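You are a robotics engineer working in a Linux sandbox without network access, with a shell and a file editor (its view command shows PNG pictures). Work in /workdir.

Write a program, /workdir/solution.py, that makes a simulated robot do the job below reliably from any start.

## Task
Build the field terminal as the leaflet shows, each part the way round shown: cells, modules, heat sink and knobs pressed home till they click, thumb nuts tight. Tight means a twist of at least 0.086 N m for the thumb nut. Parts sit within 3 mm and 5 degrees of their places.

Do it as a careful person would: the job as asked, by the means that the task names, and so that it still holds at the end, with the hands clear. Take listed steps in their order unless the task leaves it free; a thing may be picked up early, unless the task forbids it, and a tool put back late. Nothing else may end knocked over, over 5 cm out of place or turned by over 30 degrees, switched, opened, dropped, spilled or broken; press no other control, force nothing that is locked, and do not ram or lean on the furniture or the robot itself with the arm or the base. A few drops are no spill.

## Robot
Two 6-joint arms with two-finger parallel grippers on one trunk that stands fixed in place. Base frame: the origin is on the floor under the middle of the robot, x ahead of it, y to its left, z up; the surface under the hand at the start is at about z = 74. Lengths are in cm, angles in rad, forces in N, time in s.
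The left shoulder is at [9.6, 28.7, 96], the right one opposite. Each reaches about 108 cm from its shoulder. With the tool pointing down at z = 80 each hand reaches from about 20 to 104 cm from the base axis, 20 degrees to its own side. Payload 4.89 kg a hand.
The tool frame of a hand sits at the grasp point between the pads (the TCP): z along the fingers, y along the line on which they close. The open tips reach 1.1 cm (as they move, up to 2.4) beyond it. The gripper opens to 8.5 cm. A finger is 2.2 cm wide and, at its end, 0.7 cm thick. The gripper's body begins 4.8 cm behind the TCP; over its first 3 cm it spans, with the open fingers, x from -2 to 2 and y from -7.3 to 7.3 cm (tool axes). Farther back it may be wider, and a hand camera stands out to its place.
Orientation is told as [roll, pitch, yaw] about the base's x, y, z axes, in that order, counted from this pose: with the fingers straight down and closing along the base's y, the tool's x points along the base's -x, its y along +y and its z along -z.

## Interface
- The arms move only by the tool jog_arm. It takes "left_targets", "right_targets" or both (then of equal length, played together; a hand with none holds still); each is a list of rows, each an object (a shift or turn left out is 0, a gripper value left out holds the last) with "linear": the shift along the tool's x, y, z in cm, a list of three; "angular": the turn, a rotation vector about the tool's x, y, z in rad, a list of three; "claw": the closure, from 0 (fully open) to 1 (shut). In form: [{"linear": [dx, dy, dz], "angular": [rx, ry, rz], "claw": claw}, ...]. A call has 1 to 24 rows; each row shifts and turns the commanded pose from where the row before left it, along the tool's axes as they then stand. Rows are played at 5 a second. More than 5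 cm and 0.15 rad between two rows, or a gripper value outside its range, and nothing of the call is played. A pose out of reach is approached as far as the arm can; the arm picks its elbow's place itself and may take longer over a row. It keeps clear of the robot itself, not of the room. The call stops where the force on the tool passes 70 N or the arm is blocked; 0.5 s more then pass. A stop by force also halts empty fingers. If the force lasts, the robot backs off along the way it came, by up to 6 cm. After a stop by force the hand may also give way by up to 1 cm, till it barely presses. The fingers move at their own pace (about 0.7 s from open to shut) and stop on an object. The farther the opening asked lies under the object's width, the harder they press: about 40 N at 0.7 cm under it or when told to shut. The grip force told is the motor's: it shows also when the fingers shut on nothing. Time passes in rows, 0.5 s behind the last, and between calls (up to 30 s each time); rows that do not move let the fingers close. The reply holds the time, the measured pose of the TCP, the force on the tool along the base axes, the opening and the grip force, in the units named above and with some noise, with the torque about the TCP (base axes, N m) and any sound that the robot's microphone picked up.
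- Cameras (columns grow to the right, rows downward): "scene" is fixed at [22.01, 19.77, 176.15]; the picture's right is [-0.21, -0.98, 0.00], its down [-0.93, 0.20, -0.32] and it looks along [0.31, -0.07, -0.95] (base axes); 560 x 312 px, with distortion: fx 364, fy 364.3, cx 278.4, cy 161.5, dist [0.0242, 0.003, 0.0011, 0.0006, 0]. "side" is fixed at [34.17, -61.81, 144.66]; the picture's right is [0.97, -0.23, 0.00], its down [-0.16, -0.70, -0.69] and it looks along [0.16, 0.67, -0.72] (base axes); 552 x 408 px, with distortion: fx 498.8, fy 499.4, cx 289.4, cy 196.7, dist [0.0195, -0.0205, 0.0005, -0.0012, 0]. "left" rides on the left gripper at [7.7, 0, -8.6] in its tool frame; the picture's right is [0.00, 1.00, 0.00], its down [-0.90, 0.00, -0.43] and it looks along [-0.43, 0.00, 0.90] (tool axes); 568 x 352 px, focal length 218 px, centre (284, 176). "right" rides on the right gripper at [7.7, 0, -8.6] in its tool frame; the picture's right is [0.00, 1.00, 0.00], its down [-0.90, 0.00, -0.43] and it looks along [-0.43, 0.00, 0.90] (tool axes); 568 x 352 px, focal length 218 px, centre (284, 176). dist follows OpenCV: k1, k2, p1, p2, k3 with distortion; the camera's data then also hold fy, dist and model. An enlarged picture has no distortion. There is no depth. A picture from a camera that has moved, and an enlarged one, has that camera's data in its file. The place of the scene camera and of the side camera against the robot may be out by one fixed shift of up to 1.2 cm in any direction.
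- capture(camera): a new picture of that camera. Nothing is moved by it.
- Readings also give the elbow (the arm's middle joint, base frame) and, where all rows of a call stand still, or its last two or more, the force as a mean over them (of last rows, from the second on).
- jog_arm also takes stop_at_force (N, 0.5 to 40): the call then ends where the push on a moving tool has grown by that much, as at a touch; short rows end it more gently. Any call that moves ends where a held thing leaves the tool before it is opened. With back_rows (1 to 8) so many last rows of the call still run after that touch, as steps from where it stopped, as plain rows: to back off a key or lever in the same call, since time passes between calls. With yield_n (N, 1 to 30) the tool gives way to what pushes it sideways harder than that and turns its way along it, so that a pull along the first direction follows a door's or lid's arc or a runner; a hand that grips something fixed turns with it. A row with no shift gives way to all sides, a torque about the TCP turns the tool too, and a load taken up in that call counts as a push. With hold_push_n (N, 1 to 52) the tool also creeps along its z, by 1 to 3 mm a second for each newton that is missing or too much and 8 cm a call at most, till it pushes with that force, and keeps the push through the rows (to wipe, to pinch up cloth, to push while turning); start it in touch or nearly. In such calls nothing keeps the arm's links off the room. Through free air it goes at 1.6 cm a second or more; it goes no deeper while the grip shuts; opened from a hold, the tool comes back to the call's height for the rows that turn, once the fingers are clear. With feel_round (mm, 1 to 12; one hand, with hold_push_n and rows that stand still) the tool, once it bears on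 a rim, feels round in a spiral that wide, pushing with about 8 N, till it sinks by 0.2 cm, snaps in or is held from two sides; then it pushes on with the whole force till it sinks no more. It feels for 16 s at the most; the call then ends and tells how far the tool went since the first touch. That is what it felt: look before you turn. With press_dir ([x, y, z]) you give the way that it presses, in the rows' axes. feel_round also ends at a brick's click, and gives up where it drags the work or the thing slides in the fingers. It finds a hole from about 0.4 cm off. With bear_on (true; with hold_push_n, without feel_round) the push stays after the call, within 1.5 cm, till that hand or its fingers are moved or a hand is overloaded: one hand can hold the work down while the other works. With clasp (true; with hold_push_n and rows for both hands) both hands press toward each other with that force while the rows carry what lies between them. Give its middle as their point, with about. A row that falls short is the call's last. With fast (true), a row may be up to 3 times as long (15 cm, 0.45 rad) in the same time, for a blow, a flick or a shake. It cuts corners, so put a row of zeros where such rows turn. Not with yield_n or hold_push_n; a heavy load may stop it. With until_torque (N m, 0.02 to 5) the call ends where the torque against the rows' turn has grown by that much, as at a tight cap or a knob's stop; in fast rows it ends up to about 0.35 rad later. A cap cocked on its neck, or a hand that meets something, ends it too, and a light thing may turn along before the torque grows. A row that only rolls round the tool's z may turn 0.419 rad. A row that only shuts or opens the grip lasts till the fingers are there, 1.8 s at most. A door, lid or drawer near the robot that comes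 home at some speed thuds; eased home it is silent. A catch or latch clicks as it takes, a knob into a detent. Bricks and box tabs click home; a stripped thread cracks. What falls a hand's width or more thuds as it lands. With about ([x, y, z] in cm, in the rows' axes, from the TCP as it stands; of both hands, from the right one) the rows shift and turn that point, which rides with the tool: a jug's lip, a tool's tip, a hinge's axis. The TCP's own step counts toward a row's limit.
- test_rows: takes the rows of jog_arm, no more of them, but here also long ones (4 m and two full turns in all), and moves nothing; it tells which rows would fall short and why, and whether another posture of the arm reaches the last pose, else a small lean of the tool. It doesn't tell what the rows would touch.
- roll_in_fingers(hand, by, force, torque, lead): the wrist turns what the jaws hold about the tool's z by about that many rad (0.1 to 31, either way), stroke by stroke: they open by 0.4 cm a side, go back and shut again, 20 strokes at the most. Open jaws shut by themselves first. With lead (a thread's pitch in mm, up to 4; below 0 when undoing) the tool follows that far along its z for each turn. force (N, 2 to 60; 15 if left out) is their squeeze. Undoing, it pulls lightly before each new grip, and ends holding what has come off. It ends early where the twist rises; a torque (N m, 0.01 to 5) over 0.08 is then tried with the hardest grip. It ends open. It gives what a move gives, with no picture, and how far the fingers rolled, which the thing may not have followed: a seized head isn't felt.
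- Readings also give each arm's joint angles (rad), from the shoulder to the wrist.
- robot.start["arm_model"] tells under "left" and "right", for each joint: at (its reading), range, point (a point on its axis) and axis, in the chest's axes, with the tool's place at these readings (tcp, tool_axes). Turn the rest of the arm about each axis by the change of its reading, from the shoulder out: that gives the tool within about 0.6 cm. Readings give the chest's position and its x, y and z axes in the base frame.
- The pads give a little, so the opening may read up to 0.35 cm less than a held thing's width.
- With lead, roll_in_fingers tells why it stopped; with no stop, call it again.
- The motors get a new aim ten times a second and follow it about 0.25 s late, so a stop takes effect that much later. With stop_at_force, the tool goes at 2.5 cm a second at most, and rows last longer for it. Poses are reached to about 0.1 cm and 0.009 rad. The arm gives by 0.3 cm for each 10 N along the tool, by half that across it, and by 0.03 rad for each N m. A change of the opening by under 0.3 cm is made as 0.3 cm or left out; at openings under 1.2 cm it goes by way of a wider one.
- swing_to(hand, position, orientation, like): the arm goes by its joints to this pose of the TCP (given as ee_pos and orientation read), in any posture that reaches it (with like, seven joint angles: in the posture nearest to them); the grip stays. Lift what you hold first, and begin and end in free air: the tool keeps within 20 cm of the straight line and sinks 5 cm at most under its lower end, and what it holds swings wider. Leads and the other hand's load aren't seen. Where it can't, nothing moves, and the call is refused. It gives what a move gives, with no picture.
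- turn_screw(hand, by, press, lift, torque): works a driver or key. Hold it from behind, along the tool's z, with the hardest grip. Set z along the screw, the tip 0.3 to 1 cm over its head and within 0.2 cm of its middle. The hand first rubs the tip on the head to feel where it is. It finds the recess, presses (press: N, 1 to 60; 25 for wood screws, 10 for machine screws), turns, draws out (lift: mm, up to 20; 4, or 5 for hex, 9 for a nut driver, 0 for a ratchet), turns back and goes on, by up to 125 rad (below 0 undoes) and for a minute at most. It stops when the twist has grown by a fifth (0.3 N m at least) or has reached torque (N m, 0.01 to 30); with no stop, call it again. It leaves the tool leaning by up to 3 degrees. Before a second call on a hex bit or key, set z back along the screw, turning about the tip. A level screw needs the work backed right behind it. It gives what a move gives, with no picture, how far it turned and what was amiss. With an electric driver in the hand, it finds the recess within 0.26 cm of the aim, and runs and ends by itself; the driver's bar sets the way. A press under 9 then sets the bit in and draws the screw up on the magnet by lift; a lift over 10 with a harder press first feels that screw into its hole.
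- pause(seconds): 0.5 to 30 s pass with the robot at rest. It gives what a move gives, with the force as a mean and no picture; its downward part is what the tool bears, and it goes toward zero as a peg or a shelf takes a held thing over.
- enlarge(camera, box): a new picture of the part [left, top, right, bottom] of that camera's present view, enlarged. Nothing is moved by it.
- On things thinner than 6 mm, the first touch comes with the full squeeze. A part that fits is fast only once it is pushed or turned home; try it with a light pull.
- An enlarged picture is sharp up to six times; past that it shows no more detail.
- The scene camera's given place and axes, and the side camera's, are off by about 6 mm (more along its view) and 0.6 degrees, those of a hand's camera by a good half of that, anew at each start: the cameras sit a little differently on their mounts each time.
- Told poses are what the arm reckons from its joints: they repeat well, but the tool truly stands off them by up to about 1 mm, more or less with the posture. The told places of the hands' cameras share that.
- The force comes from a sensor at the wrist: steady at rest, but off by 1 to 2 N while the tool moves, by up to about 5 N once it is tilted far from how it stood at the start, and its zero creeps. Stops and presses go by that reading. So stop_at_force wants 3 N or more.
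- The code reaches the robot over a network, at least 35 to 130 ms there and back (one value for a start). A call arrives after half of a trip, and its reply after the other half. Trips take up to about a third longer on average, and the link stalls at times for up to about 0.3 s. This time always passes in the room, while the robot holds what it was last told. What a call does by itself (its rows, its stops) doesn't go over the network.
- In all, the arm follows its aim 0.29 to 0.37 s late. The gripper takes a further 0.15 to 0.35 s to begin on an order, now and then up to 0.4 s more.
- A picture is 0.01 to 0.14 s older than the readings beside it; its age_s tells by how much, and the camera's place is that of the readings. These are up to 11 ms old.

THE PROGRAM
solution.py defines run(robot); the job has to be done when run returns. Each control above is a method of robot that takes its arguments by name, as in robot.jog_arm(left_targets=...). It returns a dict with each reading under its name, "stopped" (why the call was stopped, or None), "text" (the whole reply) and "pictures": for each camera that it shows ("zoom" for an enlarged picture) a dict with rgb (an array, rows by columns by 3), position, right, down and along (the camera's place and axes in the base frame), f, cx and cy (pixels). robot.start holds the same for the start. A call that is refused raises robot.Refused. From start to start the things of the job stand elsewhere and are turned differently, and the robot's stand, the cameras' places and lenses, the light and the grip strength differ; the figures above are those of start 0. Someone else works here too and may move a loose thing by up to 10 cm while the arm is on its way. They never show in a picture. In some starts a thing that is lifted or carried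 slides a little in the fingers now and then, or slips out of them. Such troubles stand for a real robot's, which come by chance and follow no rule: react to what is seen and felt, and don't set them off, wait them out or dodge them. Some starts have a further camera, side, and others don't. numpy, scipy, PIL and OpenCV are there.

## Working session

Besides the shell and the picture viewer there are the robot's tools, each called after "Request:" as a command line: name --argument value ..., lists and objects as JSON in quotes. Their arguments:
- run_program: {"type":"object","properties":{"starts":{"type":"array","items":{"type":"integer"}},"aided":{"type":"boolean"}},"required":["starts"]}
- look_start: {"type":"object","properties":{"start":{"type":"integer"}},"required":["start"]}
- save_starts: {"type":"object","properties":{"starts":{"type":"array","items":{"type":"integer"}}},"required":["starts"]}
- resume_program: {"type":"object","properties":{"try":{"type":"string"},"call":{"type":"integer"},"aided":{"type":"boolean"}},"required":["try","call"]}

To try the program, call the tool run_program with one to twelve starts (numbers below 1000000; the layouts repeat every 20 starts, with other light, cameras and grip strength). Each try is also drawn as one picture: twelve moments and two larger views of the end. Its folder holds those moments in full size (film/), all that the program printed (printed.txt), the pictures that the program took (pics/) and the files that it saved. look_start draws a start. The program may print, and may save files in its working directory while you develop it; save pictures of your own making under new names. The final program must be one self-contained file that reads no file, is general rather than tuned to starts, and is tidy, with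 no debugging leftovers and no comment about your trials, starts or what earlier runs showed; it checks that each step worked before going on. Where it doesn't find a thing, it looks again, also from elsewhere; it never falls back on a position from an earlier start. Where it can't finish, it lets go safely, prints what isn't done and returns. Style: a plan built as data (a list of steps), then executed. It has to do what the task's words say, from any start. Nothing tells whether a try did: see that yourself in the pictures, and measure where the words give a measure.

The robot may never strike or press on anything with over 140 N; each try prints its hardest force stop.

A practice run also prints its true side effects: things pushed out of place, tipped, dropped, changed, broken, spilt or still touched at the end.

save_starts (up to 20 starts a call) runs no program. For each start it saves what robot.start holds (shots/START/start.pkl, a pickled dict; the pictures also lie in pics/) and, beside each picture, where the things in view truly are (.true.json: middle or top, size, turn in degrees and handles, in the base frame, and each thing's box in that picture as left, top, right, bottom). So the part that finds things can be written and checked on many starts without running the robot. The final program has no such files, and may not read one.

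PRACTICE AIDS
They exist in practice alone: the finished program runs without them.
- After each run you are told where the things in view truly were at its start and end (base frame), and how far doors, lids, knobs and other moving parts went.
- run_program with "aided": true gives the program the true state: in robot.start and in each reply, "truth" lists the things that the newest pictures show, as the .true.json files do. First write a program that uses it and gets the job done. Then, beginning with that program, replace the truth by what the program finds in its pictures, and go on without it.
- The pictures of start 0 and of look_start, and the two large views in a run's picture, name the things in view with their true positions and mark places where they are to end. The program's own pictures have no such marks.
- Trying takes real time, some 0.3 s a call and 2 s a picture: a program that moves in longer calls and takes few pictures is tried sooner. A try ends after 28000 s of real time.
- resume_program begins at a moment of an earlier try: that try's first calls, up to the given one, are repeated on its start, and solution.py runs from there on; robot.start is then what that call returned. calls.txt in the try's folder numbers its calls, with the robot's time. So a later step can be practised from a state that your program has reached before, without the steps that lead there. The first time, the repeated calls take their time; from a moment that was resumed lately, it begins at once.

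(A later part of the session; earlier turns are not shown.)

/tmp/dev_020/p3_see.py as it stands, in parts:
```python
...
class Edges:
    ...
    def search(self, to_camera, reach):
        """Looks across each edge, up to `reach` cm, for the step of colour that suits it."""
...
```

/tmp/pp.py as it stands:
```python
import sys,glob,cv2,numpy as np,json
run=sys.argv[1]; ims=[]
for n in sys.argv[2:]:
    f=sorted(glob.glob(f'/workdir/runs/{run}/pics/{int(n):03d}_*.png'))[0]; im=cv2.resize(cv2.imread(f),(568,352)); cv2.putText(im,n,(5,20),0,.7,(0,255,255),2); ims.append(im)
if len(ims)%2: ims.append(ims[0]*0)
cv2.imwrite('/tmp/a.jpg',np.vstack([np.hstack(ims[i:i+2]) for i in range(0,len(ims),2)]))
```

View /workdir/runs/021_start81/film.png

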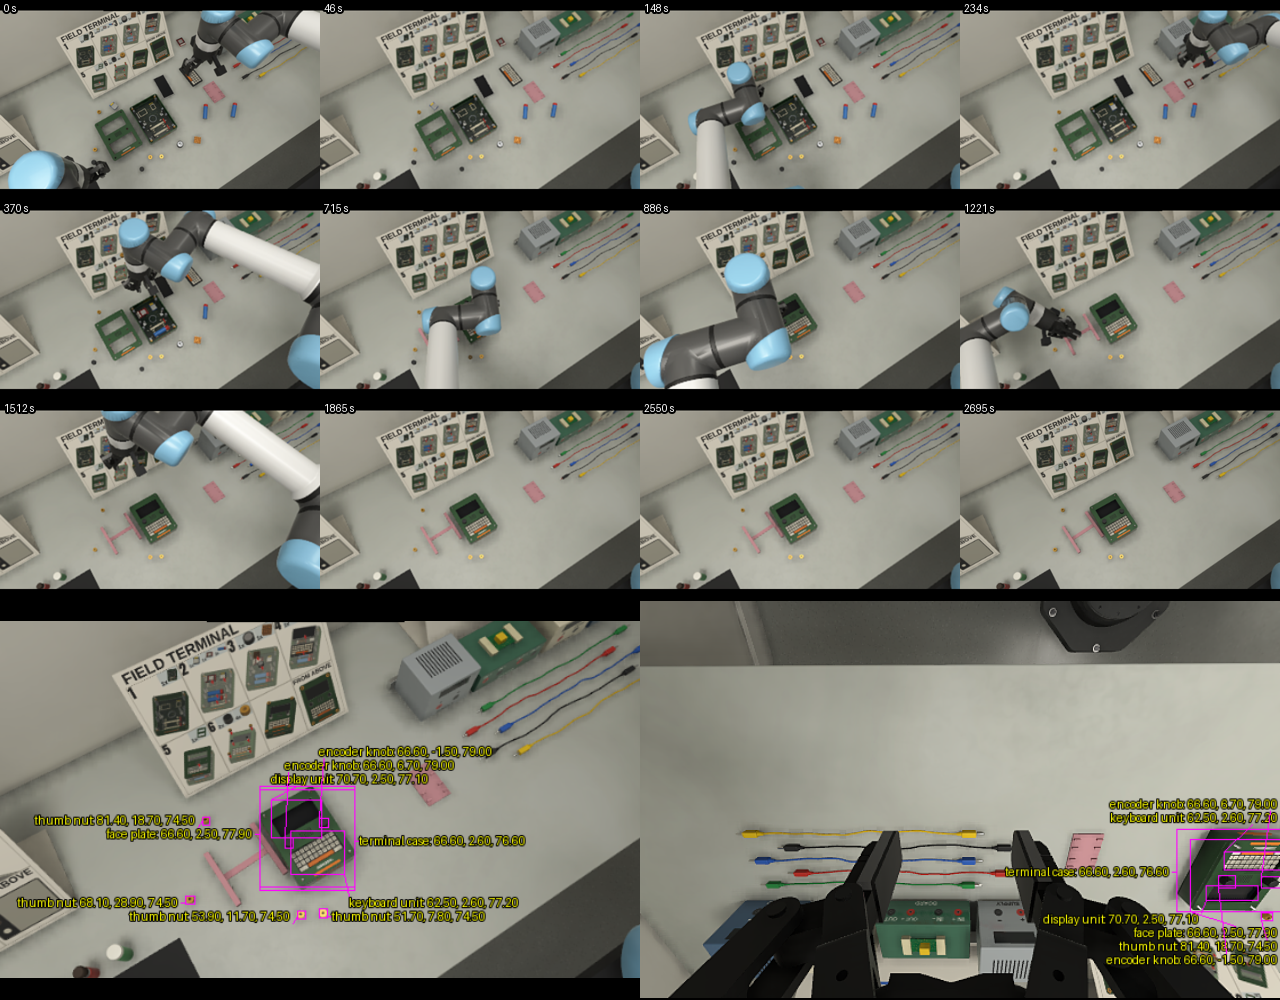

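```bash
cd /workdir; python3 /tmp/pp.py 021_start81 492 498 502 504 506 511 513 515 519 521
```

```text
(no output)
```

View /tmp/a.jpg

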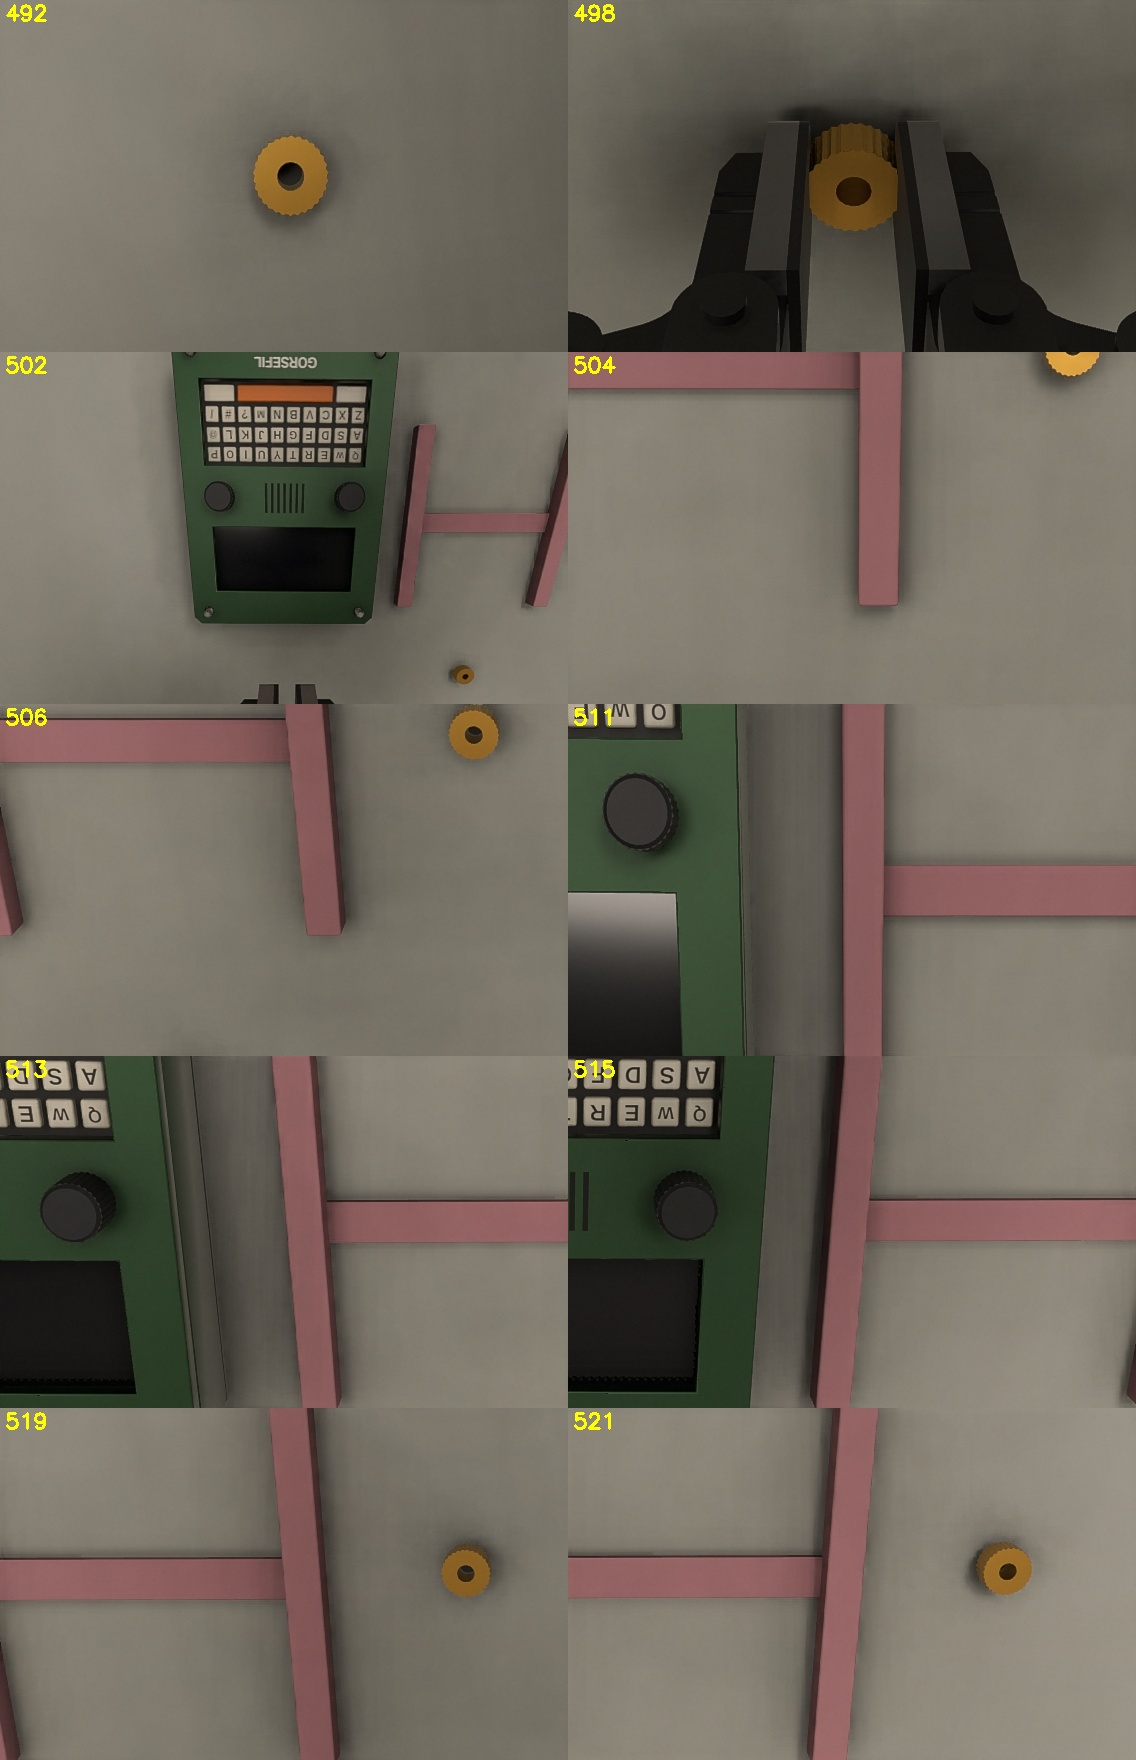

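```bash
cd /workdir; cat dev/p4_find.py
```

```text
# ----------------------------------------------------------------------------
# Finding things by their colours
# ----------------------------------------------------------------------------

def tones(rgb):
    """Redness, yellowness and the log of the brightness."""
    r, g, b = np.moveaxis(np.asarray(rgb, np.float32), -1, 0)
    total = r + g + b + 60
    return np.stack([(r - g) / total, (g - b) / total, np.log(total)], -1)


def balanced(view):
    """The picture's tones, with the light and the colour cast set by the bare bench."""
    if view.tones is None:
        image = cv2.GaussianBlur(view.rgb.astype(np.float32), (0, 0), 0.8)
        raw = tones(image)
        smooth = np.abs(raw[..., 2] - cv2.blur(raw[..., 2], (9, 9))) < 0.015
        plain = smooth & (np.abs(raw[..., :2]).max(-1) < 0.06)
        if plain.sum() < 500:
            plain = np.ones_like(plain)
        plain &= raw[..., 2] > np.percentile(raw[..., 2][plain], 90) - 0.35
        view.tones = tones(image * BENCH / np.median(image[plain], axis=0))
    return view.tones


def bare(shades):
    """Whether balanced tones may be those of the bench."""
    return (np.hypot(shades[..., 0], shades[..., 1]) < 0.035) & (shades[..., 2] > 5.9)


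def blobs(view, hue):
    """Middles (pixels) and areas (square cm on the bench) of the patches of one hue."""
    image = balanced(view)
    red, yellow, light = np.moveaxis(image, -1, 0)
    if hue == 'any':
        ground = cv2.medianBlur((light * 35).clip(0, 255).astype(np.uint8), 81) / 35
        mask = (np.hypot(red, yellow) > 0.04) | (np.abs(light - ground + 0.06) > 0.22)
    else:
        mask = {'warm': (yellow > 0.045) & (red + yellow > 0.08) & (red > -0.15 * yellow),
                'blue': red + yellow < -0.12,
                'red': (red > 0.11) & (yellow < 0.045),
                'dark': (light < 5.75) & (np.abs(red) < 0.04) & (np.abs(yellow) < 0.04)}[hue]
    mask = mask.astype(np.uint8)
    if hue != 'dark':
        mask = cv2.morphologyEx(mask, cv2.MORPH_CLOSE, np.ones((5, 5), np.uint8))
    found = []
    for contour in cv2.findContours(mask, cv2.RETR_LIST, cv2.CHAIN_APPROX_SIMPLE)[0]:
        if len(contour) >= 4:
            hull = cv2.convexHull(contour)[:, 0].astype(float)
            flat = view.at_height(hull, TABLE + 1)[:, :2].astype(np.float32)
            found.append((np.array(cv2.minAreaRect(contour)[0]), cv2.contourArea(flat)))
    return found


PROBES = 32


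class Look:
    """What a shape looks like from above, as coloured probe points on it and in a ring round it.
    It looks the same after a turn by `period`, which is 0 for a round one."""

    def __init__(self, solids, period, glare):
        corners = np.vstack([solid.corners for solid in solids])
        low, high = corners.min(0), corners.max(0)
        self.glare, self.radius = glare, np.linalg.norm(corners[:, :2], axis=1).max()
        self.bounds = np.array(list(product(*zip(low, high))))
        self.step = min(0.6, 0.15 * self.radius + 0.05)
        self.swing = min(0.26, 0.8 / self.radius) if period else 0.0
        self.yaws = np.arange(0, period, self.swing) if period else np.zeros(1)
        pitch = 0.07 if self.radius < 4 else 0.11
        x, y = np.meshgrid(np.arange(low[0] - 1.2, high[0] + 1.2, pitch), np.arange(low[1] - 1.2, high[1] + 1.2, pitch))
        origin = np.array([0.0, 0.0, 500.0])
        rays = unit(np.c_[x.ravel(), y.ravel(), np.full(x.size, high[2])] - origin)
        far, colour, shiny, owner = cast([(solids, np.eye(4))], origin, rays)
        gap = cv2.distanceTransform((owner < 0).reshape(x.shape).astype(np.uint8), cv2.DIST_L2, 3).ravel() * pitch
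        points = origin + rays * np.where(owner < 0, 500 - high[2] / 2, far)[:, None]
        used = (owner == 0) | (np.abs(gap - 0.8) < 0.2)
        groups = np.unique(colour.round(), axis=0, return_inverse=True)[1].ravel()
        members = [np.flatnonzero((groups == group) & used) for group in range(groups.max() + 1)]
        members = [m for m in members if len(m) > 0.01 * (owner == 0).sum()]
        chosen = np.concatenate([np.random.default_rng(0).choice(m, PROBES, replace=len(m) < PROBES) for m in members])
        self.weights = np.array([len(m) ** 0.25 for m in members])
        self.weights /= self.weights.sum()
        soft = cv2.GaussianBlur(colour.reshape(*x.shape, 3), (0, 0), 0.08 / pitch).reshape(-1, 3)
        self.points, self.tones, self.ring = points[chosen], tones(soft[chosen]), owner[chosen] < 0
        self.inward = np.flatnonzero(~self.ring)[cKDTree(self.points[~self.ring]).query(self.points[self.ring])[1]]
        self.vivid = np.hypot(*self.tones[:, :2].T)
        self.hue = unit(self.tones[:, :2] + 1e-6)
        self.leeway = np.where(shiny[chosen], 0.7, np.where(self.vivid > 0.1, 0.6, 0.35))

    def likeness(self, view, places, anywhere=False):
        """For each place (x, y, yaw, height): 1 where the picture shows just these colours, down to 0.
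        The ring has to show the bare bench or, for a thing that may lie anywhere, any other colour."""
        x, y, yaw, lift = (places[:, k, None] for k in range(4))
        u, v, w = self.points.T
        pixels = view.project(np.stack([x + u * np.cos(yaw) - v * np.sin(yaw), y + u * np.sin(yaw) + v * np.cos(yaw),
                                        TABLE + lift + w], -1))
        seen = lookup(balanced(view), pixels)
        red, yellow, light = np.moveaxis(seen, -1, 0)
        along, across = red * self.hue[:, 0] + yellow * self.hue[:, 1], yellow * self.hue[:, 0] - red * self.hue[:, 1]
        pale = along - np.clip(along, (0.55 - 0.5 * self.glare) * self.vivid, 1.4 * self.vivid)
        miss = (pale / (0.025 + 0.1 * self.vivid)) ** 2 + (across / (0.03 + 0.25 * self.vivid)) ** 2
        lighter = light - self.tones[:, 2]
        alike = np.exp(-0.5 * (miss + (lighter / (self.leeway + self.glare * (lighter > 0))) ** 2))
        if anywhere:
            contrast = (seen[:, self.ring] - seen[:, self.inward]) / (0.04, 0.04, 0.25)
            alike[:, self.ring] = 1 - np.exp(-0.5 * (contrast ** 2).sum(-1))
        alike = np.where(view.shown(pixels), alike, 0.3).reshape(len(places), -1, PROBES).mean(2)
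        return np.exp(np.log(0.95 * alike + 0.05) @ self.weights)

    def scores(self, views, places, anywhere=False):
        parts = np.array_split(places, len(places) // 1000 + 1)
        return np.hstack([[self.likeness(view, part, anywhere) for view in views] for part in parts]).mean(0)

    def search(self, views, places, anywhere=False):
        """The likeness of the best of these places, improved in ever finer steps, and that place."""
        around = np.array(list(product((0, -1, 1), (0, -1, 1), (0, -1, 1), (0, -1, 1) if anywhere else (0,))))
        results = []
        for best in places[np.argsort(-self.scores(views, places, anywhere))[:1 if anywhere else 3]]:
            for share in (0.7, 0.7, 0.4, 0.4, 0.2, 0.2):
                tried = best + share * around * (self.step, self.step, self.swing, 0.5)
                scores = self.scores(views, tried, anywhere)
                best = tried[scores.argmax()]
            results.append((scores.max(), best))
        return max(results, key=lambda result: result[0])


def spread_places(middle, reach, step, yaws, lift=0.0, anchor=(0.0, 0.0)):
    """Places (x, y, yaw, height) that put the anchor of a shape on a grid round the middle."""
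    grid = np.arange(-round(reach / step), round(reach / step) + 1) * step
    x, y, yaw = (a.ravel() for a in np.meshgrid(middle[0] + grid, middle[1] + grid, yaws))
    return np.c_[x - anchor[0] * np.cos(yaw) + anchor[1] * np.sin(yaw),
                 y - anchor[0] * np.sin(yaw) - anchor[1] * np.cos(yaw), yaw, np.full(len(x), lift)]


def peaks(scores, places, apart, count):
    """Indices of the best places that lie some way apart."""
    scores, found = np.array(scores, float), []
    while len(found) < count and scores.max(initial=0) > 0:
        found.append(scores.argmax())
        scores[np.linalg.norm(places[:, :2] - places[found[-1], :2], axis=1) < apart] = 0
    return found


@dataclass(eq=False)
class Spot:
    """A place where a thing seems to lie. At a `sure` one it lies upright, as things do before they are handled;
    one that is `astray` only tells where it was last seen."""
    kind: 'Kind'
    pose: np.ndarray
    score: float
    sure: bool = False
    astray: bool = False

    @property
    def middle(self):
        return apply(self.pose, self.kind.middle)


class Kind:
    """A sort of thing. Its `marks` are patches of colour to find it by: hue, least and greatest area, the patch's
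    place on it and how far off that may seem. After a fall it may have tipped over by `tumbles` quarter turns.
    Where its edges repeat, a `plain` shape stands in for it till its place is nearly known."""

    def __init__(self, name, solids, period, marks, tumbles=(), lift=0.0, glare=0.0, plain=None):
        self.name, self.solids, self.period, self.marks, self.lift = name, solids, period, marks, lift
        self.look, self.tumbles, self.plain = Look(solids, period, glare), tumbles, plain or solids
        self.middle, self.large = self.look.bounds.mean(0), self.look.radius > 5
        self.vertices = np.vstack([solid.corners for solid in solids])
        self.stances = [(np.eye(4), self.look)]
        for tumble in tumbles:
            for spin in np.arange(0, period, TURN / 4) if period and tumble == 1 else [0.0]:
                stance = inv(self.ground(tumble, spin))
                lying = [solid.moved(stance) for solid in solids]
                self.stances.append((stance, Look(lying, TURN if tumble == 1 else period, glare)))

    def ground(self, tumble, spin):
        """The frame, in the thing's own, of what it rests on when it has tipped over so far in this direction."""
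        pose = shift(z=self.middle[2]) @ turn(z=spin) @ turn(y=tumble * TURN / 4)
        return pose @ shift(z=apply(inv(pose), self.vertices)[:, 2].min())

    def corners(self, pose, pad=0.0):
        return apply(pose, self.look.bounds + pad * np.sign(self.look.bounds - self.middle))

    def sightings(self, stations, hidden=lambda view, point: False):
        """Where sets of neighbouring views seem to show this kind upright on the bench, the likeliest first."""
        look, scores, places = self.look, [], []
        for views, (hue, least, most, anchor, reach) in product(stations, self.marks):
            for pixel, area in blobs(views[0], hue):
                seed = views[0].at_height([pixel], TABLE + self.lift + anchor[2])[0]
                if least <= area <= most and not hidden(views[0], seed):
                    around = spread_places(seed, reach, look.step, look.yaws, self.lift, anchor)
                    places.append(look.search(views[:1], around)[1])
                    scores.append(look.scores(views, places[-1][None])[0])
        best = peaks(scores, np.array(places), max(1.4, 0.6 * look.radius), 12)
        return [Spot(self, on_table(*places[i]), scores[i]) for i in best]

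    def strays(self, views, site, reach):
        """Where views from several sides seem to show this kind lying anyhow, on anything, near the site."""
        found = []
        for stance, look in self.stances:
            places = np.vstack([spread_places(site, reach, 1.4 * look.step, look.yaws, lift) for lift in (0.5, 3.5)])
            spots = []
            for view in views:
                eye = view.pose[:3, 3]
                for i in peaks(look.scores([view], places, True), places, max(1.0, 0.4 * look.radius), 2):
                    x, y, yaw, lift = look.search([view], places[i:i + 1], True)[1]
                    lifts = np.arange(0, 5.6, 0.3)
                    nearer = (lifts - lift) / (eye[2] - TABLE - self.middle[2] - lift)
                    ray = np.c_[x + nearer * (eye[0] - x), y + nearer * (eye[1] - y), yaw + 0 * lifts, lifts]
                    score, place = look.search(views, ray, True)
                    spots.append(Spot(self, on_table(*place) @ stance, score))
            middles = np.array([spot.middle for spot in spots])
            found += [spots[i] for i in peaks([spot.score for spot in spots], middles, 0.5, 2)]
        return sorted(found, key=lambda spot: -spot.score)


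class Change:
    """How much has appeared, on the scale of a part, since an earlier picture was taken from the same place.
    What is pictured has since been carried by `moved`. Whatever lies at a `vacated` spot counts as new,
    and nothing within the outline of the `masked` points does."""

    def __init__(self, kind, before, now, moved, vacated, masked=()):
        self.view, self.level = now, TABLE + 1.5
        pixels = np.stack(np.meshgrid(*map(np.arange, now.size)), -1)
        points = now.at_height(pixels.reshape(-1, 2), self.level).reshape(*pixels.shape[:2], 3)
        earlier = before.project(apply(inv(moved), points))
        old, new = tones(before.sample(earlier, 1.0)), tones(now.sample(pixels, 1.0))
        old += np.median(new - old, axis=(0, 1))
        near = np.ones((5, 5), np.uint8)
        beyond = np.max([np.maximum(a - cv2.dilate(b, near), cv2.erode(b, near) - a)
                         for a, b in ((old, new), (new, old))], axis=0)
        changed = np.clip(np.linalg.norm(beyond.clip(0) / (0.025, 0.025, 0.1), axis=-1) - 0.4, 0, 1)
        for spot in vacated:
            changed[box_gap(points * (1, 1, 0), raised(spot.pose, -spot.pose[2, 3]), spot.kind.look.bounds) < 0.6] = 1
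        changed *= now.shown(pixels) & before.shown(earlier) & ~bare(balanced(now))
        changed = changed.astype(np.float32)
        if len(masked):
            cv2.fillConvexPoly(changed, cv2.convexHull(now.project(masked).astype(np.int32)), 0)
        side = np.sqrt(np.ptp(kind.look.bounds, axis=0)[:2].prod()) * now.f / (now.pose[2, 3] - self.level)
        self.amount = cv2.GaussianBlur(changed, (0, 0), 0.35 * side)
        self.points, self.apart = points, kind.look.radius + 1.5

    def at(self, point):
        return float(lookup(self.amount, self.view.project(point[None]))[0, 0])

    def sites(self):
        """The points of the bench round which most has changed."""
        crests = (self.amount > 0.1) & (self.amount == cv2.dilate(self.amount, np.ones((9, 9), np.uint8)))
        return self.points[crests][peaks(self.amount[crests], self.points[crests], self.apart, 4)]


CASE = Kind('case', case_shape(), TURN,
            [('red', 0.15, 4, (3.5, -3.1, 1.7), 0.6), ('warm', 0.2, 1.2, (2.8, 6.7, 0.6), 0.6)])
CELL = Kind('cell', cell_shape(), TURN, [('blue', 4, 18, (-0.55, 0, 0.9), 0.6)])
PROCESSOR = Kind('processor module', processor_shape(), TURN,
                 [('red', 4, 20, (0, 0, 0.5), 0.9), ('any', 8, 26, (0, 0, 0.5), 0.5)], [1, 2], glare=0.5)
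RADIO = Kind('radio module', radio_shape(), TURN,
             [('warm', 0.3, 2.5, (0, 1.12, 0.8), 0.3), ('any', 3, 16, (0, 0, 0.5), 0.7)], [1, 2], glare=0.3)
SINK = Kind('heat sink', sink_shape(), TURN / 4, [('warm', 2.5, 15, (0, 0, 0.7), 0.3)], [1, 2],
            plain=[box(0, 0, 2.6, 2.6, 0, 1.12, COPPER, shiny=True, foot=True)])
SPEAKER = Kind('speaker', speaker_shape(), 0,
               [('dark', 3, 12, (0, 0, 0.7), 0.5), ('any', 4, 14, (0, 0, 0.7), 0.5)], [1, 2])
DISPLAY = Kind('display', display_shape(), TURN / 2,
               [('dark', 20, 75, (0, 0, 0.8), 1.8), ('any', 45, 90, (0, 0, 0.8), 0.6)])
KEYBOARD = Kind('keyboard', keyboard_shape(), TURN, [('warm', 2.5, 9, (0, -1.65, 1.0), 0.6)])
PLATE = Kind('face plate', plate_shape(), TURN, [('warm', 1.2, 6, (0, -8.13, 0.65), 0.6)], lift=1.2)
KNOB = Kind('knob', knob_shape(), 0, [('dark', 1.5, 7, (0, 0, 0.7), 0.4), ('any', 2, 8, (0, 0, 0.7), 0.4)], [1, 2])
NUT = Kind('thumb nut', nut_shape(), 0, [('warm', 1.0, 5, (0, 0, 0.6), 0.4), ('any', 1, 6, (0, 0, 0.6), 0.4)], [1, 2])
```

```bash
cd /workdir; cat dev/x_rec.py; cat dev/build.sh; cat dev/final.py; cat dev/x_drop.py
```

```text
import pickle, time, traceback
class Recorder:
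    def __init__(self, robot):
        self.robot, self.start, self.Refused, self.log = robot, robot.start, robot.Refused, []
        self.n = 0; self.t = 0
    def __getattr__(self, name):
        def call(**k):
            if self.n >= CAP: raise SystemError('call cap')
            r = getattr(self.robot, name)(**k); self.n += 1; self.t = r.get('time_s', self.t)
            s = dict(r); s['pictures'] = {c: {**p, 'rgb': cv2.imencode('.png', p['rgb'])[1]} for c, p in r.get('pictures', {}).items()}
            self.log.append((name, k, s))
            if r['stopped'] and not any(w in r['stopped'] for w in ('as far along','twist at the','torque grew')): note('   STOP', r['stopped'][:120])
            if r.get('heard'): note('   HEARD', r['heard'])
            return r
        return call
    def save(self):
        s = {k: v for k, v in self.start.items() if k != 'pictures'}
        pickle.dump((s, self.log), open('log.pkl', 'wb'))
CAP = 1500; REC = None; OUT = open('notes.txt', 'w')
np.set_printoptions(precision=2, suppress=True, linewidth=200)
def note(*a):
    print(f'[{REC.n} {REC.t:.0f}s]' if REC else '', *[round(float(v), 2) if isinstance(v, (float, np.floating)) else v[:17] if isinstance(v, str) and ('as far along' in v or 'twist at' in v) else v for v in a], file=OUT, flush=True)
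def six(p): return np.r_[p[:3, 3], rotvec(p)]
def note_stock(bench):
    for kind, n in bench.wanted().items(): note(kind.name, [(round(float(s.score), 2), *s.pose[:2, 3].round(1).tolist()) for s in bench.candidates(kind)[:n + 1]])
_run = run
def run(robot):
    global REC
    REC = Recorder(robot)
    try: _run(REC)
    except Exception: print(traceback.format_exc()[-900:])
    finally: REC.save()
#!/bin/bash
# usage: build.sh file... : joins the parts into solution.py
cd /workdir; : > solution.py
for f in "$@"; do cat $f >> solution.py; printf '\n\n' >> solution.py; done
python3 -c "import ast;ast.parse(open('solution.py').read())"
import glob,re,ast
parts=[open(f).read().strip('\n') for f in sorted(glob.glob('/workdir/dev/p[1-8]_*.py'))]
s=open('/workdir/dev/p0_head.py').read()+'\n\n\n'.join(parts)+'\n'
s=s.replace("note('TROUBLE', str(trouble))","print(f'Fitting the {step.name}: {trouble}.')")
s=''.join(l for l in s.splitlines(True) if not re.search(r'\bnote(_stock)?\(',l))

ast.parse(s); open('/workdir/solution.py','w').write(s)
for i,l in enumerate(s.splitlines(),1):
    if len(l)>120: print(i,len(l),l.strip()[:70])
print(len(s.splitlines()),'lines')
# practice only: lets parts fall on purpose during a carry, and leaves the nuts loose
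_move = Hand.move; DROPPED = set(); STEP = [None]; RNG = [None]
_do = Job.do
def do(self, step):
    STEP[0] = step; RNG[0] = RNG[0] or np.random.default_rng(int(abs(self.bench.case[0, 3]) * 1000))
    try: _do(self, step)
    except Stuck as e:
        note('GAVE UP', str(e)); self.withdraw(); self.bench.done.append(step)
Job.do = do
_approach = Job.approach
def approach(self, step):
    rng, hand, bench = RNG[0], self.hand, self.bench
    if step.name not in DROPPED and rng.random() < DROP_RATE:
        DROPPED.add(step.name); self.lift()
        tool = bench.case @ self.seat_for(step) @ inv(hand.load.pose)
        goal = raised(shift(*rng.uniform(-3, 3, 2)) @ tool, CARRY - TABLE - step.seat[2] + 0.5)
        poses = hand.line(hand.aim, goal, 2.2); k = max(int(len(poses) * rng.uniform(0.35, 1.0)) - 2, 1)
        tip = rng.choice([0, 0, 0.4, 0.7]) * (not step.kind.large) * rng.choice([-1, 1])
        first = raised(poses[k - 1], 2 * abs(tip)) @ turn(y=tip)
        self.go(first)
        hand.play([shift(*(p - poses[k - 1])[:3, 3]) @ first for p in poses[k:k + 3]] or [first], hand.opening + 1.5, rest=3)
        note('DROPPED', hand.pose[:3, 3], tip)
        raise Trouble('dropped on purpose')
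    return _approach(self, step)
Job.approach = approach
DROP_RATE = 0.6
def screw(self, step): self.release(0.8)
Job.screw = screw
_inspect = Job.inspect
Job.inspect = lambda self, step: None if step.finish == 'screw' else _inspect(self, step)
```

```bash
cd /workdir; sed -i 's/^CAP = 1500/CAP = 640/' dev/x_rec.py; bash dev/build.sh dev/p[1-8]_*.py dev/x_rec.py
```

```text
(no output)
```

Request:
run_program --starts '[75,73,81]' --aided true

```text
start 75: the program ran to its end; ended at 1588 s after 640 calls; force stops 0; side effects: term nut2 is still touched; picture: runs/022_start75/film.png
truly, at the start (base frame, cm): terminal case middle [69.5, -3.1, 76.6], turned -97.0 degrees; round speaker middle [86.2, -29.7, 74.6], turned -39.0 degrees; keyboard unit middle [52.4, -2.4, 74.5], turned -67.0 degrees; display unit middle [78.4, -19.2, 74.4], turned 92.0 degrees; face plate middle [66.2, 15.1, 75.5], turned -91.0 degrees; battery cell middle [64.8, -19.8, 74.9], turned -48.0 degrees; battery cell middle [82.7, 0.6, 74.9], turned -104.0 degrees; processor module middle [79.0, -30.8, 74.5], turned 164.0 degrees; heat sink middle [88.9, -35.0, 74.6], turned 120.0 degrees; radio module middle [73.1, -39.5, 74.5], turned 146.0 degrees; thumb nut middle [53.7, 14.4, 74.5], turned -40.0 degrees; thumb nut middle [66.2, 28.3, 74.5], turned -170.0 degrees; thumb nut middle [89.5, 19.1, 74.5], turned 127.0 degrees; thumb nut middle [79.6, 11.5, 74.5], turned 15.0 degrees; encoder knob middle [82.5, 26.6, 74.7], turned -34.0 degrees; encoder knob middle [76.1, 26.3, 74.7], turned 41.0 degrees
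truly, at the end (base frame, cm): terminal case middle [69.5, -2.9, 76.6], turned -97.0 degrees; round speaker middle [69.8, -3.0, 75.2], turned -46.0 degrees; keyboard unit middle [65.4, -2.4, 77.2], turned -97.0 degrees; display unit middle [73.5, -3.5, 77.1], turned 83.0 degrees; face plate middle [69.5, -3.0, 77.9], turned -97.0 degrees; battery cell middle [63.3, -2.1, 75.6], turned -98.0 degrees; battery cell middle [66.4, -2.5, 75.6], turned -97.0 degrees; processor module middle [74.5, -1.3, 75.1], turned -97.0 degrees; heat sink middle [74.5, -1.6, 76.0], turned -97.0 degrees; radio module middle [73.9, -6.3, 75.1], turned -96.0 degrees; thumb nut middle [77.8, 1.5, 78.8], turned -57.0 degrees; thumb nut middle [62.5, 3.5, 78.8], turned -171.0 degrees; thumb nut middle [75.0, 30.5, 81.2], turned 124.0 degrees; thumb nut middle [76.4, -9.3, 78.8], turned -81.0 degrees; encoder knob middle [70.0, 1.1, 79.0], turned -40.0 degrees; encoder knob middle [68.9, -7.0, 79.0], turned 2.0 degrees
Stopped: call cap.
~~^^^^^^^^^^^^^^^^^^^^^^^^^^^^^
  File "solution.py", line 1289, in go
    hand.move(*points, opening=opening, stride=2.2 if hand.load else 4.5, **guard)
    ~~~~~~~~~^^^^^^^^^^^^^^^^^^^^^^^^^^^^^^^^^^^^^^^^^^^^^^^^^^^^^^^^^^^^^^^^^^^^^
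  File "solution.py", line 981, in move
    if not self.play(poses, opening, rest, **options):
           ~~~~~~~~~^^^^^^^^^^^^^^^^^^^^^^^^^^^^^^^^^
  File "solution.py", line 950, in play
    self.read(self.call('jog_arm', **{self.side + '_targets': rows}, **options))
              ~~~~~~~~~^^^^^^^^^^^^^^^^^^^^^^^^^^^^^^^^^^^^^^^^^^^^^^^^^^^^^^^^
  File "solution.py", line 909, in call
    return getattr(self.robot, control)(**arguments)
           ~~~~~~~~~~~~~~~~~~~~~~~~~~~~^^^^^^^^^^^^^
  File "solution.py", line 1959, in call
    if self.n >= CAP: raise SystemError('call cap')
                      ^^^^^^^^^^^^^^^^^^^^^^^^^^^^^
SystemError: call cap

start 73: the program ran to its end; ended at 1552 s after 582 calls; force stops 0; side effects: none; picture: runs/022_start73/film.png
truly, at the start (base frame, cm): terminal case middle [68.5, 1.3, 76.6], turned -90.0 degrees; round speaker middle [78.5, -27.8, 74.6], turned 75.0 degrees; keyboard unit middle [46.6, -1.4, 74.5], turned 91.0 degrees; display unit middle [73.8, -16.5, 74.4], turned -73.0 degrees; face plate middle [71.1, 18.2, 75.5], turned -94.0 degrees; battery cell middle [86.7, -24.4, 74.9], turned 56.0 degrees; battery cell middle [54.8, -33.0, 74.9], turned -165.0 degrees; processor module middle [58.3, -12.9, 74.5], turned 8.0 degrees; heat sink middle [83.9, -5.1, 74.6], turned 142.0 degrees; radio module middle [50.0, -24.4, 74.5], turned -114.0 degrees; thumb nut middle [43.4, 8.7, 74.5], turned 13.0 degrees; thumb nut middle [83.3, 26.9, 74.5], turned -131.0 degrees; thumb nut middle [42.2, 19.7, 74.5], turned -135.0 degrees; thumb nut middle [53.7, -1.0, 74.5], turned -30.0 degrees; encoder knob middle [56.8, 9.0, 74.7], turned 64.0 degrees; encoder knob middle [52.9, 24.8, 74.7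], turned -9.0 degrees
truly, at the end (base frame, cm): terminal case middle [68.5, 1.3, 76.6], turned -90.0 degrees; round speaker middle [68.9, 1.3, 75.2], turned 118.0 degrees; keyboard unit middle [64.5, 1.3, 77.2], turned -90.0 degrees; display unit middle [72.7, 1.3, 77.1], turned 90.0 degrees; face plate middle [68.6, 1.2, 77.9], turned -90.0 degrees; battery cell middle [65.4, 1.3, 75.6], turned -90.0 degrees; battery cell middle [62.3, 1.3, 75.6], turned -90.0 degrees; processor module middle [73.3, 3.5, 75.1], turned -90.0 degrees; heat sink middle [73.3, 3.2, 76.0], turned 180.0 degrees; radio module middle [73.3, -1.6, 75.1], turned -90.0 degrees; thumb nut middle [76.3, 6.7, 78.8], turned -21.0 degrees; thumb nut middle [76.3, -4.2, 78.8], turned -143.0 degrees; thumb nut middle [60.8, -4.1, 78.8], turned -175.0 degrees; thumb nut middle [60.8, 6.8, 78.8], turned -77.0 degrees; encoder knob middle [68.6, 5.4, 79.0], turned 45.0 degrees; encoder knob middle [68.5, -2.8, 79.0], turned -40.0 degrees
The terminal is built.

start 81: the program ran to its end; ended at 1366 s after 640 calls; force stops 0; side effects: term nut0 is still touched; picture: runs/022_start81/film.png
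truly, at the start (base frame, cm): terminal case middle [66.6, 2.6, 76.6], turned -90.0 degrees; round speaker middle [51.9, -1.2, 74.6], turned 65.0 degrees; keyboard unit middle [75.8, -23.0, 74.5], turned -178.0 degrees; display unit middle [77.2, -9.3, 74.4], turned 175.0 degrees; face plate middle [68.5, 18.0, 75.5], turned -90.0 degrees; battery cell middle [52.1, -28.9, 74.9], turned -48.0 degrees; battery cell middle [57.9, -18.1, 74.9], turned -39.0 degrees; processor module middle [92.7, -28.9, 74.5], turned -4.0 degrees; heat sink middle [49.7, -8.3, 74.6], turned 49.0 degrees; radio module middle [80.7, 13.7, 74.5], turned -74.0 degrees; thumb nut middle [51.7, 7.8, 74.5], turned 12.0 degrees; thumb nut middle [53.9, 11.7, 74.5], turned 155.0 degrees; thumb nut middle [81.5, 20.4, 74.5], turned -87.0 degrees; thumb nut middle [68.1, 28.9, 74.5], turned 102.0 degrees; encoder knob middle [63.9, 31.5, 74.7], turned -9.0 degrees; encoder knob middle [51.7, 16.8, 74.7], turned 51.0 degrees
truly, at the end (base frame, cm): terminal case middle [66.9, 2.6, 76.6], turned -91.0 degrees; round speaker middle [67.2, 2.6, 75.2], turned 48.0 degrees; keyboard unit middle [62.8, 2.7, 77.2], turned -91.0 degrees; display unit middle [70.9, 2.6, 77.1], turned -91.0 degrees; face plate middle [66.9, 2.6, 77.9], turned -91.0 degrees; battery cell middle [60.7, 2.8, 75.6], turned -91.0 degrees; battery cell middle [63.8, 2.7, 75.6], turned -91.0 degrees; processor module middle [71.7, 4.8, 75.1], turned -91.0 degrees; heat sink middle [71.7, 4.5, 76.0], turned -1.0 degrees; radio module middle [71.6, -0.3, 75.1], turned -91.0 degrees; thumb nut middle [74.6, 7.8, 80.7], turned -53.0 degrees; thumb nut middle [53.9, 11.7, 74.5], turned 155.0 degrees; thumb nut middle [74.5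, -3.0, 78.8], turned -137.0 degrees; thumb nut middle [59.2, 8.3, 78.8], turned 48.0 degrees; encoder knob middle [66.8, -1.5, 79.0], turned -9.0 degrees; encoder knob middle [67.0, 6.7, 79.0], turned 93.0 degrees
Stopped: call cap.
~~^^^^^^^^^^^^^^^^^^^^^^^^^^^^^
  File "solution.py", line 1289, in go
    hand.move(*points, opening=opening, stride=2.2 if hand.load else 4.5, **guard)
    ~~~~~~~~~^^^^^^^^^^^^^^^^^^^^^^^^^^^^^^^^^^^^^^^^^^^^^^^^^^^^^^^^^^^^^^^^^^^^^
  File "solution.py", line 981, in move
    if not self.play(poses, opening, rest, **options):
           ~~~~~~~~~^^^^^^^^^^^^^^^^^^^^^^^^^^^^^^^^^
  File "solution.py", line 950, in play
    self.read(self.call('jog_arm', **{self.side + '_targets': rows}, **options))
              ~~~~~~~~~^^^^^^^^^^^^^^^^^^^^^^^^^^^^^^^^^^^^^^^^^^^^^^^^^^^^^^^^
  File "solution.py", line 909, in call
    return getattr(self.robot, control)(**arguments)
           ~~~~~~~~~~~~~~~~~~~~~~~~~~~~^^^^^^^^^^^^^
  File "solution.py", line 1959, in call
    if self.n >= CAP: raise SystemError('call cap')
                      ^^^^^^^^^^^^^^^^^^^^^^^^^^^^^
SystemError: call cap
```

```bash
cd /workdir; sed -i 's/^CAP = 640/CAP = 1500/' dev/x_rec.py; for r in 022_start75 022_start81; do echo == $r; bash /tmp/n.sh $r 20 | grep -v "rolled\|twist\|shut\|  grasp\|seated" | head -50; done
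cat > /tmp/k1.py <<'E'
import glob,re
for f in sorted(glob.glob('/workdir/runs/0[12]*/notes.txt')):
    if f.split('/')[3]<'014': continue
    cur=None; out=[]
    for l in open(f):
        m=re.search(r'===== (.*)',l)
        if m: cur=m.group(1); out.append([cur,0])
        if 'touch [' in l and out: out[-1][1]+=1
    bad=[f'{a}:{b}' for a,b in out if b>1]
    print(f.split('/')[3],len(out),bad)
E
python3 /tmp/k1.py
```

```text
== 022_start75
[69] calibrated left [ 0.35 0.23 -0.64 -0.01 -0.01 0.01 69.44 -3. -1.71] 0.88
[82] calibrated right [ 0.11 -0.44 0.57 -0.01 -0. 0. 69.43 -3.09 -1.7 ] 0.9
[82] ===== radio module
[85] grasp [ 73.06 -39.43 74.52] 0.0 ('right', 3.14, 0, -0.25, 0, 0.0, 1.4)
[98] put down [ 66.1 -39.54 73.99] 0.0 -0.25
[100] grasp [ 66.1 -39.54 74.52] 0.0 ('right', 4.71, 0, 0, 0, 0.0, 2.4)
[126] ===== processor module
[129] grasp [ 78.97 -30.76 74.48] 0.0 ('right', 3.14, 0, 0, 0, 0.0, 2.4)
[157] ===== front cell
[159] grasp [ 64.66 -19.8 74.91] 0.0 ('right', 0.0, 0, 0, 0, 0.0, 2.4)
[185] ===== back cell
[187] grasp [82.55 0.55 74.91] 0.0 ('right', 1.57, 0, 0, 0, 0.0, 1.3)
[200] put down [ 57.09 -15.44 73.95] 0.0 0.0
[202] grasp [ 57.09 -15.44 74.91] 0.0 ('right', 0.0, 0, 0, 0, 0.0, 2.3)
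[205] grasp [ 57.94 -14.86 74.91] 0.0 ('right', 0.0, 0, 0, 0, 0.0, 2.3)
[231] ===== speaker
[233] grasp [ 86.17 -29.82 74.65] 0.0 ('right', 0.0, 0, 0, 0, 0.0, 2.3)
[261] ===== heat sink
[263] grasp [ 88.91 -35.01 74.56] 0.0 ('right', 3.14, 0, 0, 0, 0.0, 2.3)
[293] ===== display
[295] grasp [ 78.43 -19.22 74.4 ] 0.0 ('right', 0.0, 0, 0, 0, 0.0, 2.4)
[330] ===== keyboard
[332] grasp [52.41 -2.36 74.54] 0.0 ('right', 3.14, 0, 0, 0, 0.0, 2.3)
[357] ===== face plate
[359] grasp [66.22 15.08 75.53] 0.0 ('left', 0.0, 0, 0, 0, 0.0, 2.3)
[386] ===== knob 1
[388] grasp [75.65 26.58 74.69] 0.0 ('left', 0.0, 0, 0, 0, 0.0, 2.4)
[416] ===== knob 2
[418] grasp [82.41 26.51 74.69] 0.0 ('left', 0.0, 0, 0, 0, 0.0, 2.4)
[446] ===== thumb nut 1
[448] grasp [79.17 11.31 74.53] 0.0 ('left', 0.52, 0, 0, 0, 0.0, 2.4)
[485] ===== thumb nut 2
[487] grasp [66.23 28.31 74.53] 0.0 ('left', 5.76, 0, 0, 0, 0.0, 2.4)
[524] ===== thumb nut 3
[526] grasp [53.62 14.32 74.53] 0.0 ('left', 6.02, 0, 0, 0, 0.0, 2.4)
[563] ===== thumb nut 4
[565] grasp [89.47 19.12 74.53] 0.0 ('left', 4.97, 0, 0, 0, 0.0, 1.3)
[575] STOP stopped in row 6 (left hand): the held thing left the tool; the commanded pose is now the measured one
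[575] TROUBLE the left arm was stopped: stopped in row 6 (left hand): the held thing left the tool; the commanded pose is now the 
[586] underside 1.97 89 0.59
[586] underside 1.17 111 0.07
[592] underside 1.11 104 0.04
[592] underside 2.04 125 0.5
[604] underside 0.61 0 0
[604] underside 2.53 99 0.01
[612] underside 1.31 118 0.52
[612] underside 1.83 134 0.06
[618] underside 0.36 0 0
[618] underside 2.78 168 0.1
[626] underside 0.15 0 0
== 022_start81
[69] calibrated left [-0.21 -0.03 0.07 -0.01 0.01 0. 66.54 2.42 -1.58] 0.88
[82] calibrated right [ 0.25 -0.08 0.05 -0.01 -0. 0. 66.54 2.55 -1.58] 0.88
[82] ===== radio module
[85] grasp [80.59 13.55 74.52] 0.0 ('left', 1.57, 0, 0, 0, 0.0, 2.3)
[112] ===== processor module
[114] grasp [ 92.71 -28.79 74.48] 0.0 ('right', 1.57, 0, -0.25, 0, 0.0, 1.1)
[129] put down [ 64.57 -34.97 74.03] 0.0 -0.25
[131] grasp [ 64.57 -34.97 74.48] 0.0 ('right', 0.0, 0, 0, 0, 0.0, 2.5)
[158] ===== front cell
[160] grasp [ 52.12 -28.84 74.91] 0.0 ('right', 0.0, 0, 0, 0, 0.0, 2.4)
[188] ===== back cell
[190] grasp [ 57.93 -18.15 74.91] 0.0 ('right', 0.0, 0, 0, 0, 0.0, 2.4)
[217] ===== speaker
[219] grasp [51.84 -1.19 74.65] 0.0 ('right', 0.26, 0, 0, 0, 0.0, 2.3)
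[245] ===== heat sink
[247] grasp [49.63 -8.24 74.56] 0.0 ('right', 0.0, 0, 0, 0, 0.0, 2.4)
[255] grasp [49.64 -8.27 74.56] 0.0 ('right', 4.71, 0, 0, 0, 0.0, 2.3)
[258] grasp [ 52.59 -17.22 74.56] 0.0 ('right', 0.0, 0, 0, 0, 0.0, 2.4)
[285] ===== display
[287] grasp [77.26 -9.24 74.4 ] 0.0 ('right', 0.0, 0, 0, 0, 0.0, 2.3)
[313] ===== keyboard
[315] grasp [ 75.84 -22.96 74.54] 0.0 ('right', 3.14, 0, 0, 0, 0.0, 2.4)
[343] ===== face plate
[345] grasp [68.43 18.09 75.53] 0.0 ('left', 0.0, 0, 0, 0, 0.0, 2.3)
[371] ===== knob 1
[373] grasp [63.78 31.44 74.69] 0.0 ('left', 5.76, 0, 0, 0, 0.0, 2.4)
[402] ===== knob 2
[404] grasp [51.63 16.77 74.69] 0.0 ('left', 4.97, 0, 0, 0, 0.0, 2.3)
[431] ===== thumb nut 1
[433] grasp [81.44 20.16 74.53] 0.0 ('left', 0.0, 0, 0, 0, 0.0, 2.4)
[473] ===== thumb nut 2
[475] grasp [68. 28.94 74.53] 0.0 ('left', 0.0, 0, 0, 0, 0.0, 2.4)
[512] ===== thumb nut 3
[514] grasp [51.74 7.57 74.53] 0.0 ('left', 0.79, 0, 0, 0, 0.0, 2.3)
[610] TROUBLE the thumb nut 3 does not go in
[640] nd.aim, aside, 1.0) + [aside, above, above, raised(aim, 0.3), aim], rest=2):
015_start15 8 ['heat sink:14']
015_start2 15 []
015_start6 10 []
015_start8 15 []
016_start15 21 ['knob 1:2', 'knob 2:4']
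016_start2 24 []
016_start3 40 []
016_start6 25 []
017_start2 0 []
017_start4 0 []
017_start6 0 []
017_start7 0 []
017_start8 0 []
017_start9 0 []
018_start20 15 ['processor module:2', 'thumb nut 2:2']
018_start21 7 []
018_start23 15 ['knob 1:2']
018_start24 16 ['knob 1:2']
018_start25 15 []
018_start27 16 ['knob 1:2', 'knob 2:2']
018_start29 15 []
018_start30 15 []
018_start31 15 ['knob 1:2']
018_start32 15 ['knob 2:2']
018_start33 15 []
018_start34 17 []
020_start55 15 ['knob 1:2']
020_start60 15 ['knob 1:2', 'knob 2:2']
020_start62 16 []
020_start63 16 []
020_start64 15 []
020_start65 15 []
020_start66 15 []
020_start67 15 ['face plate:2']
020_start69 16 ['knob 2:4']
020_start70 15 ['thumb nut 2:2']
022_start73 16 []
022_start75 16 ['display:2']
022_start81 15 ['thumb nut 3:10', 'thumb nut 3:3']
```

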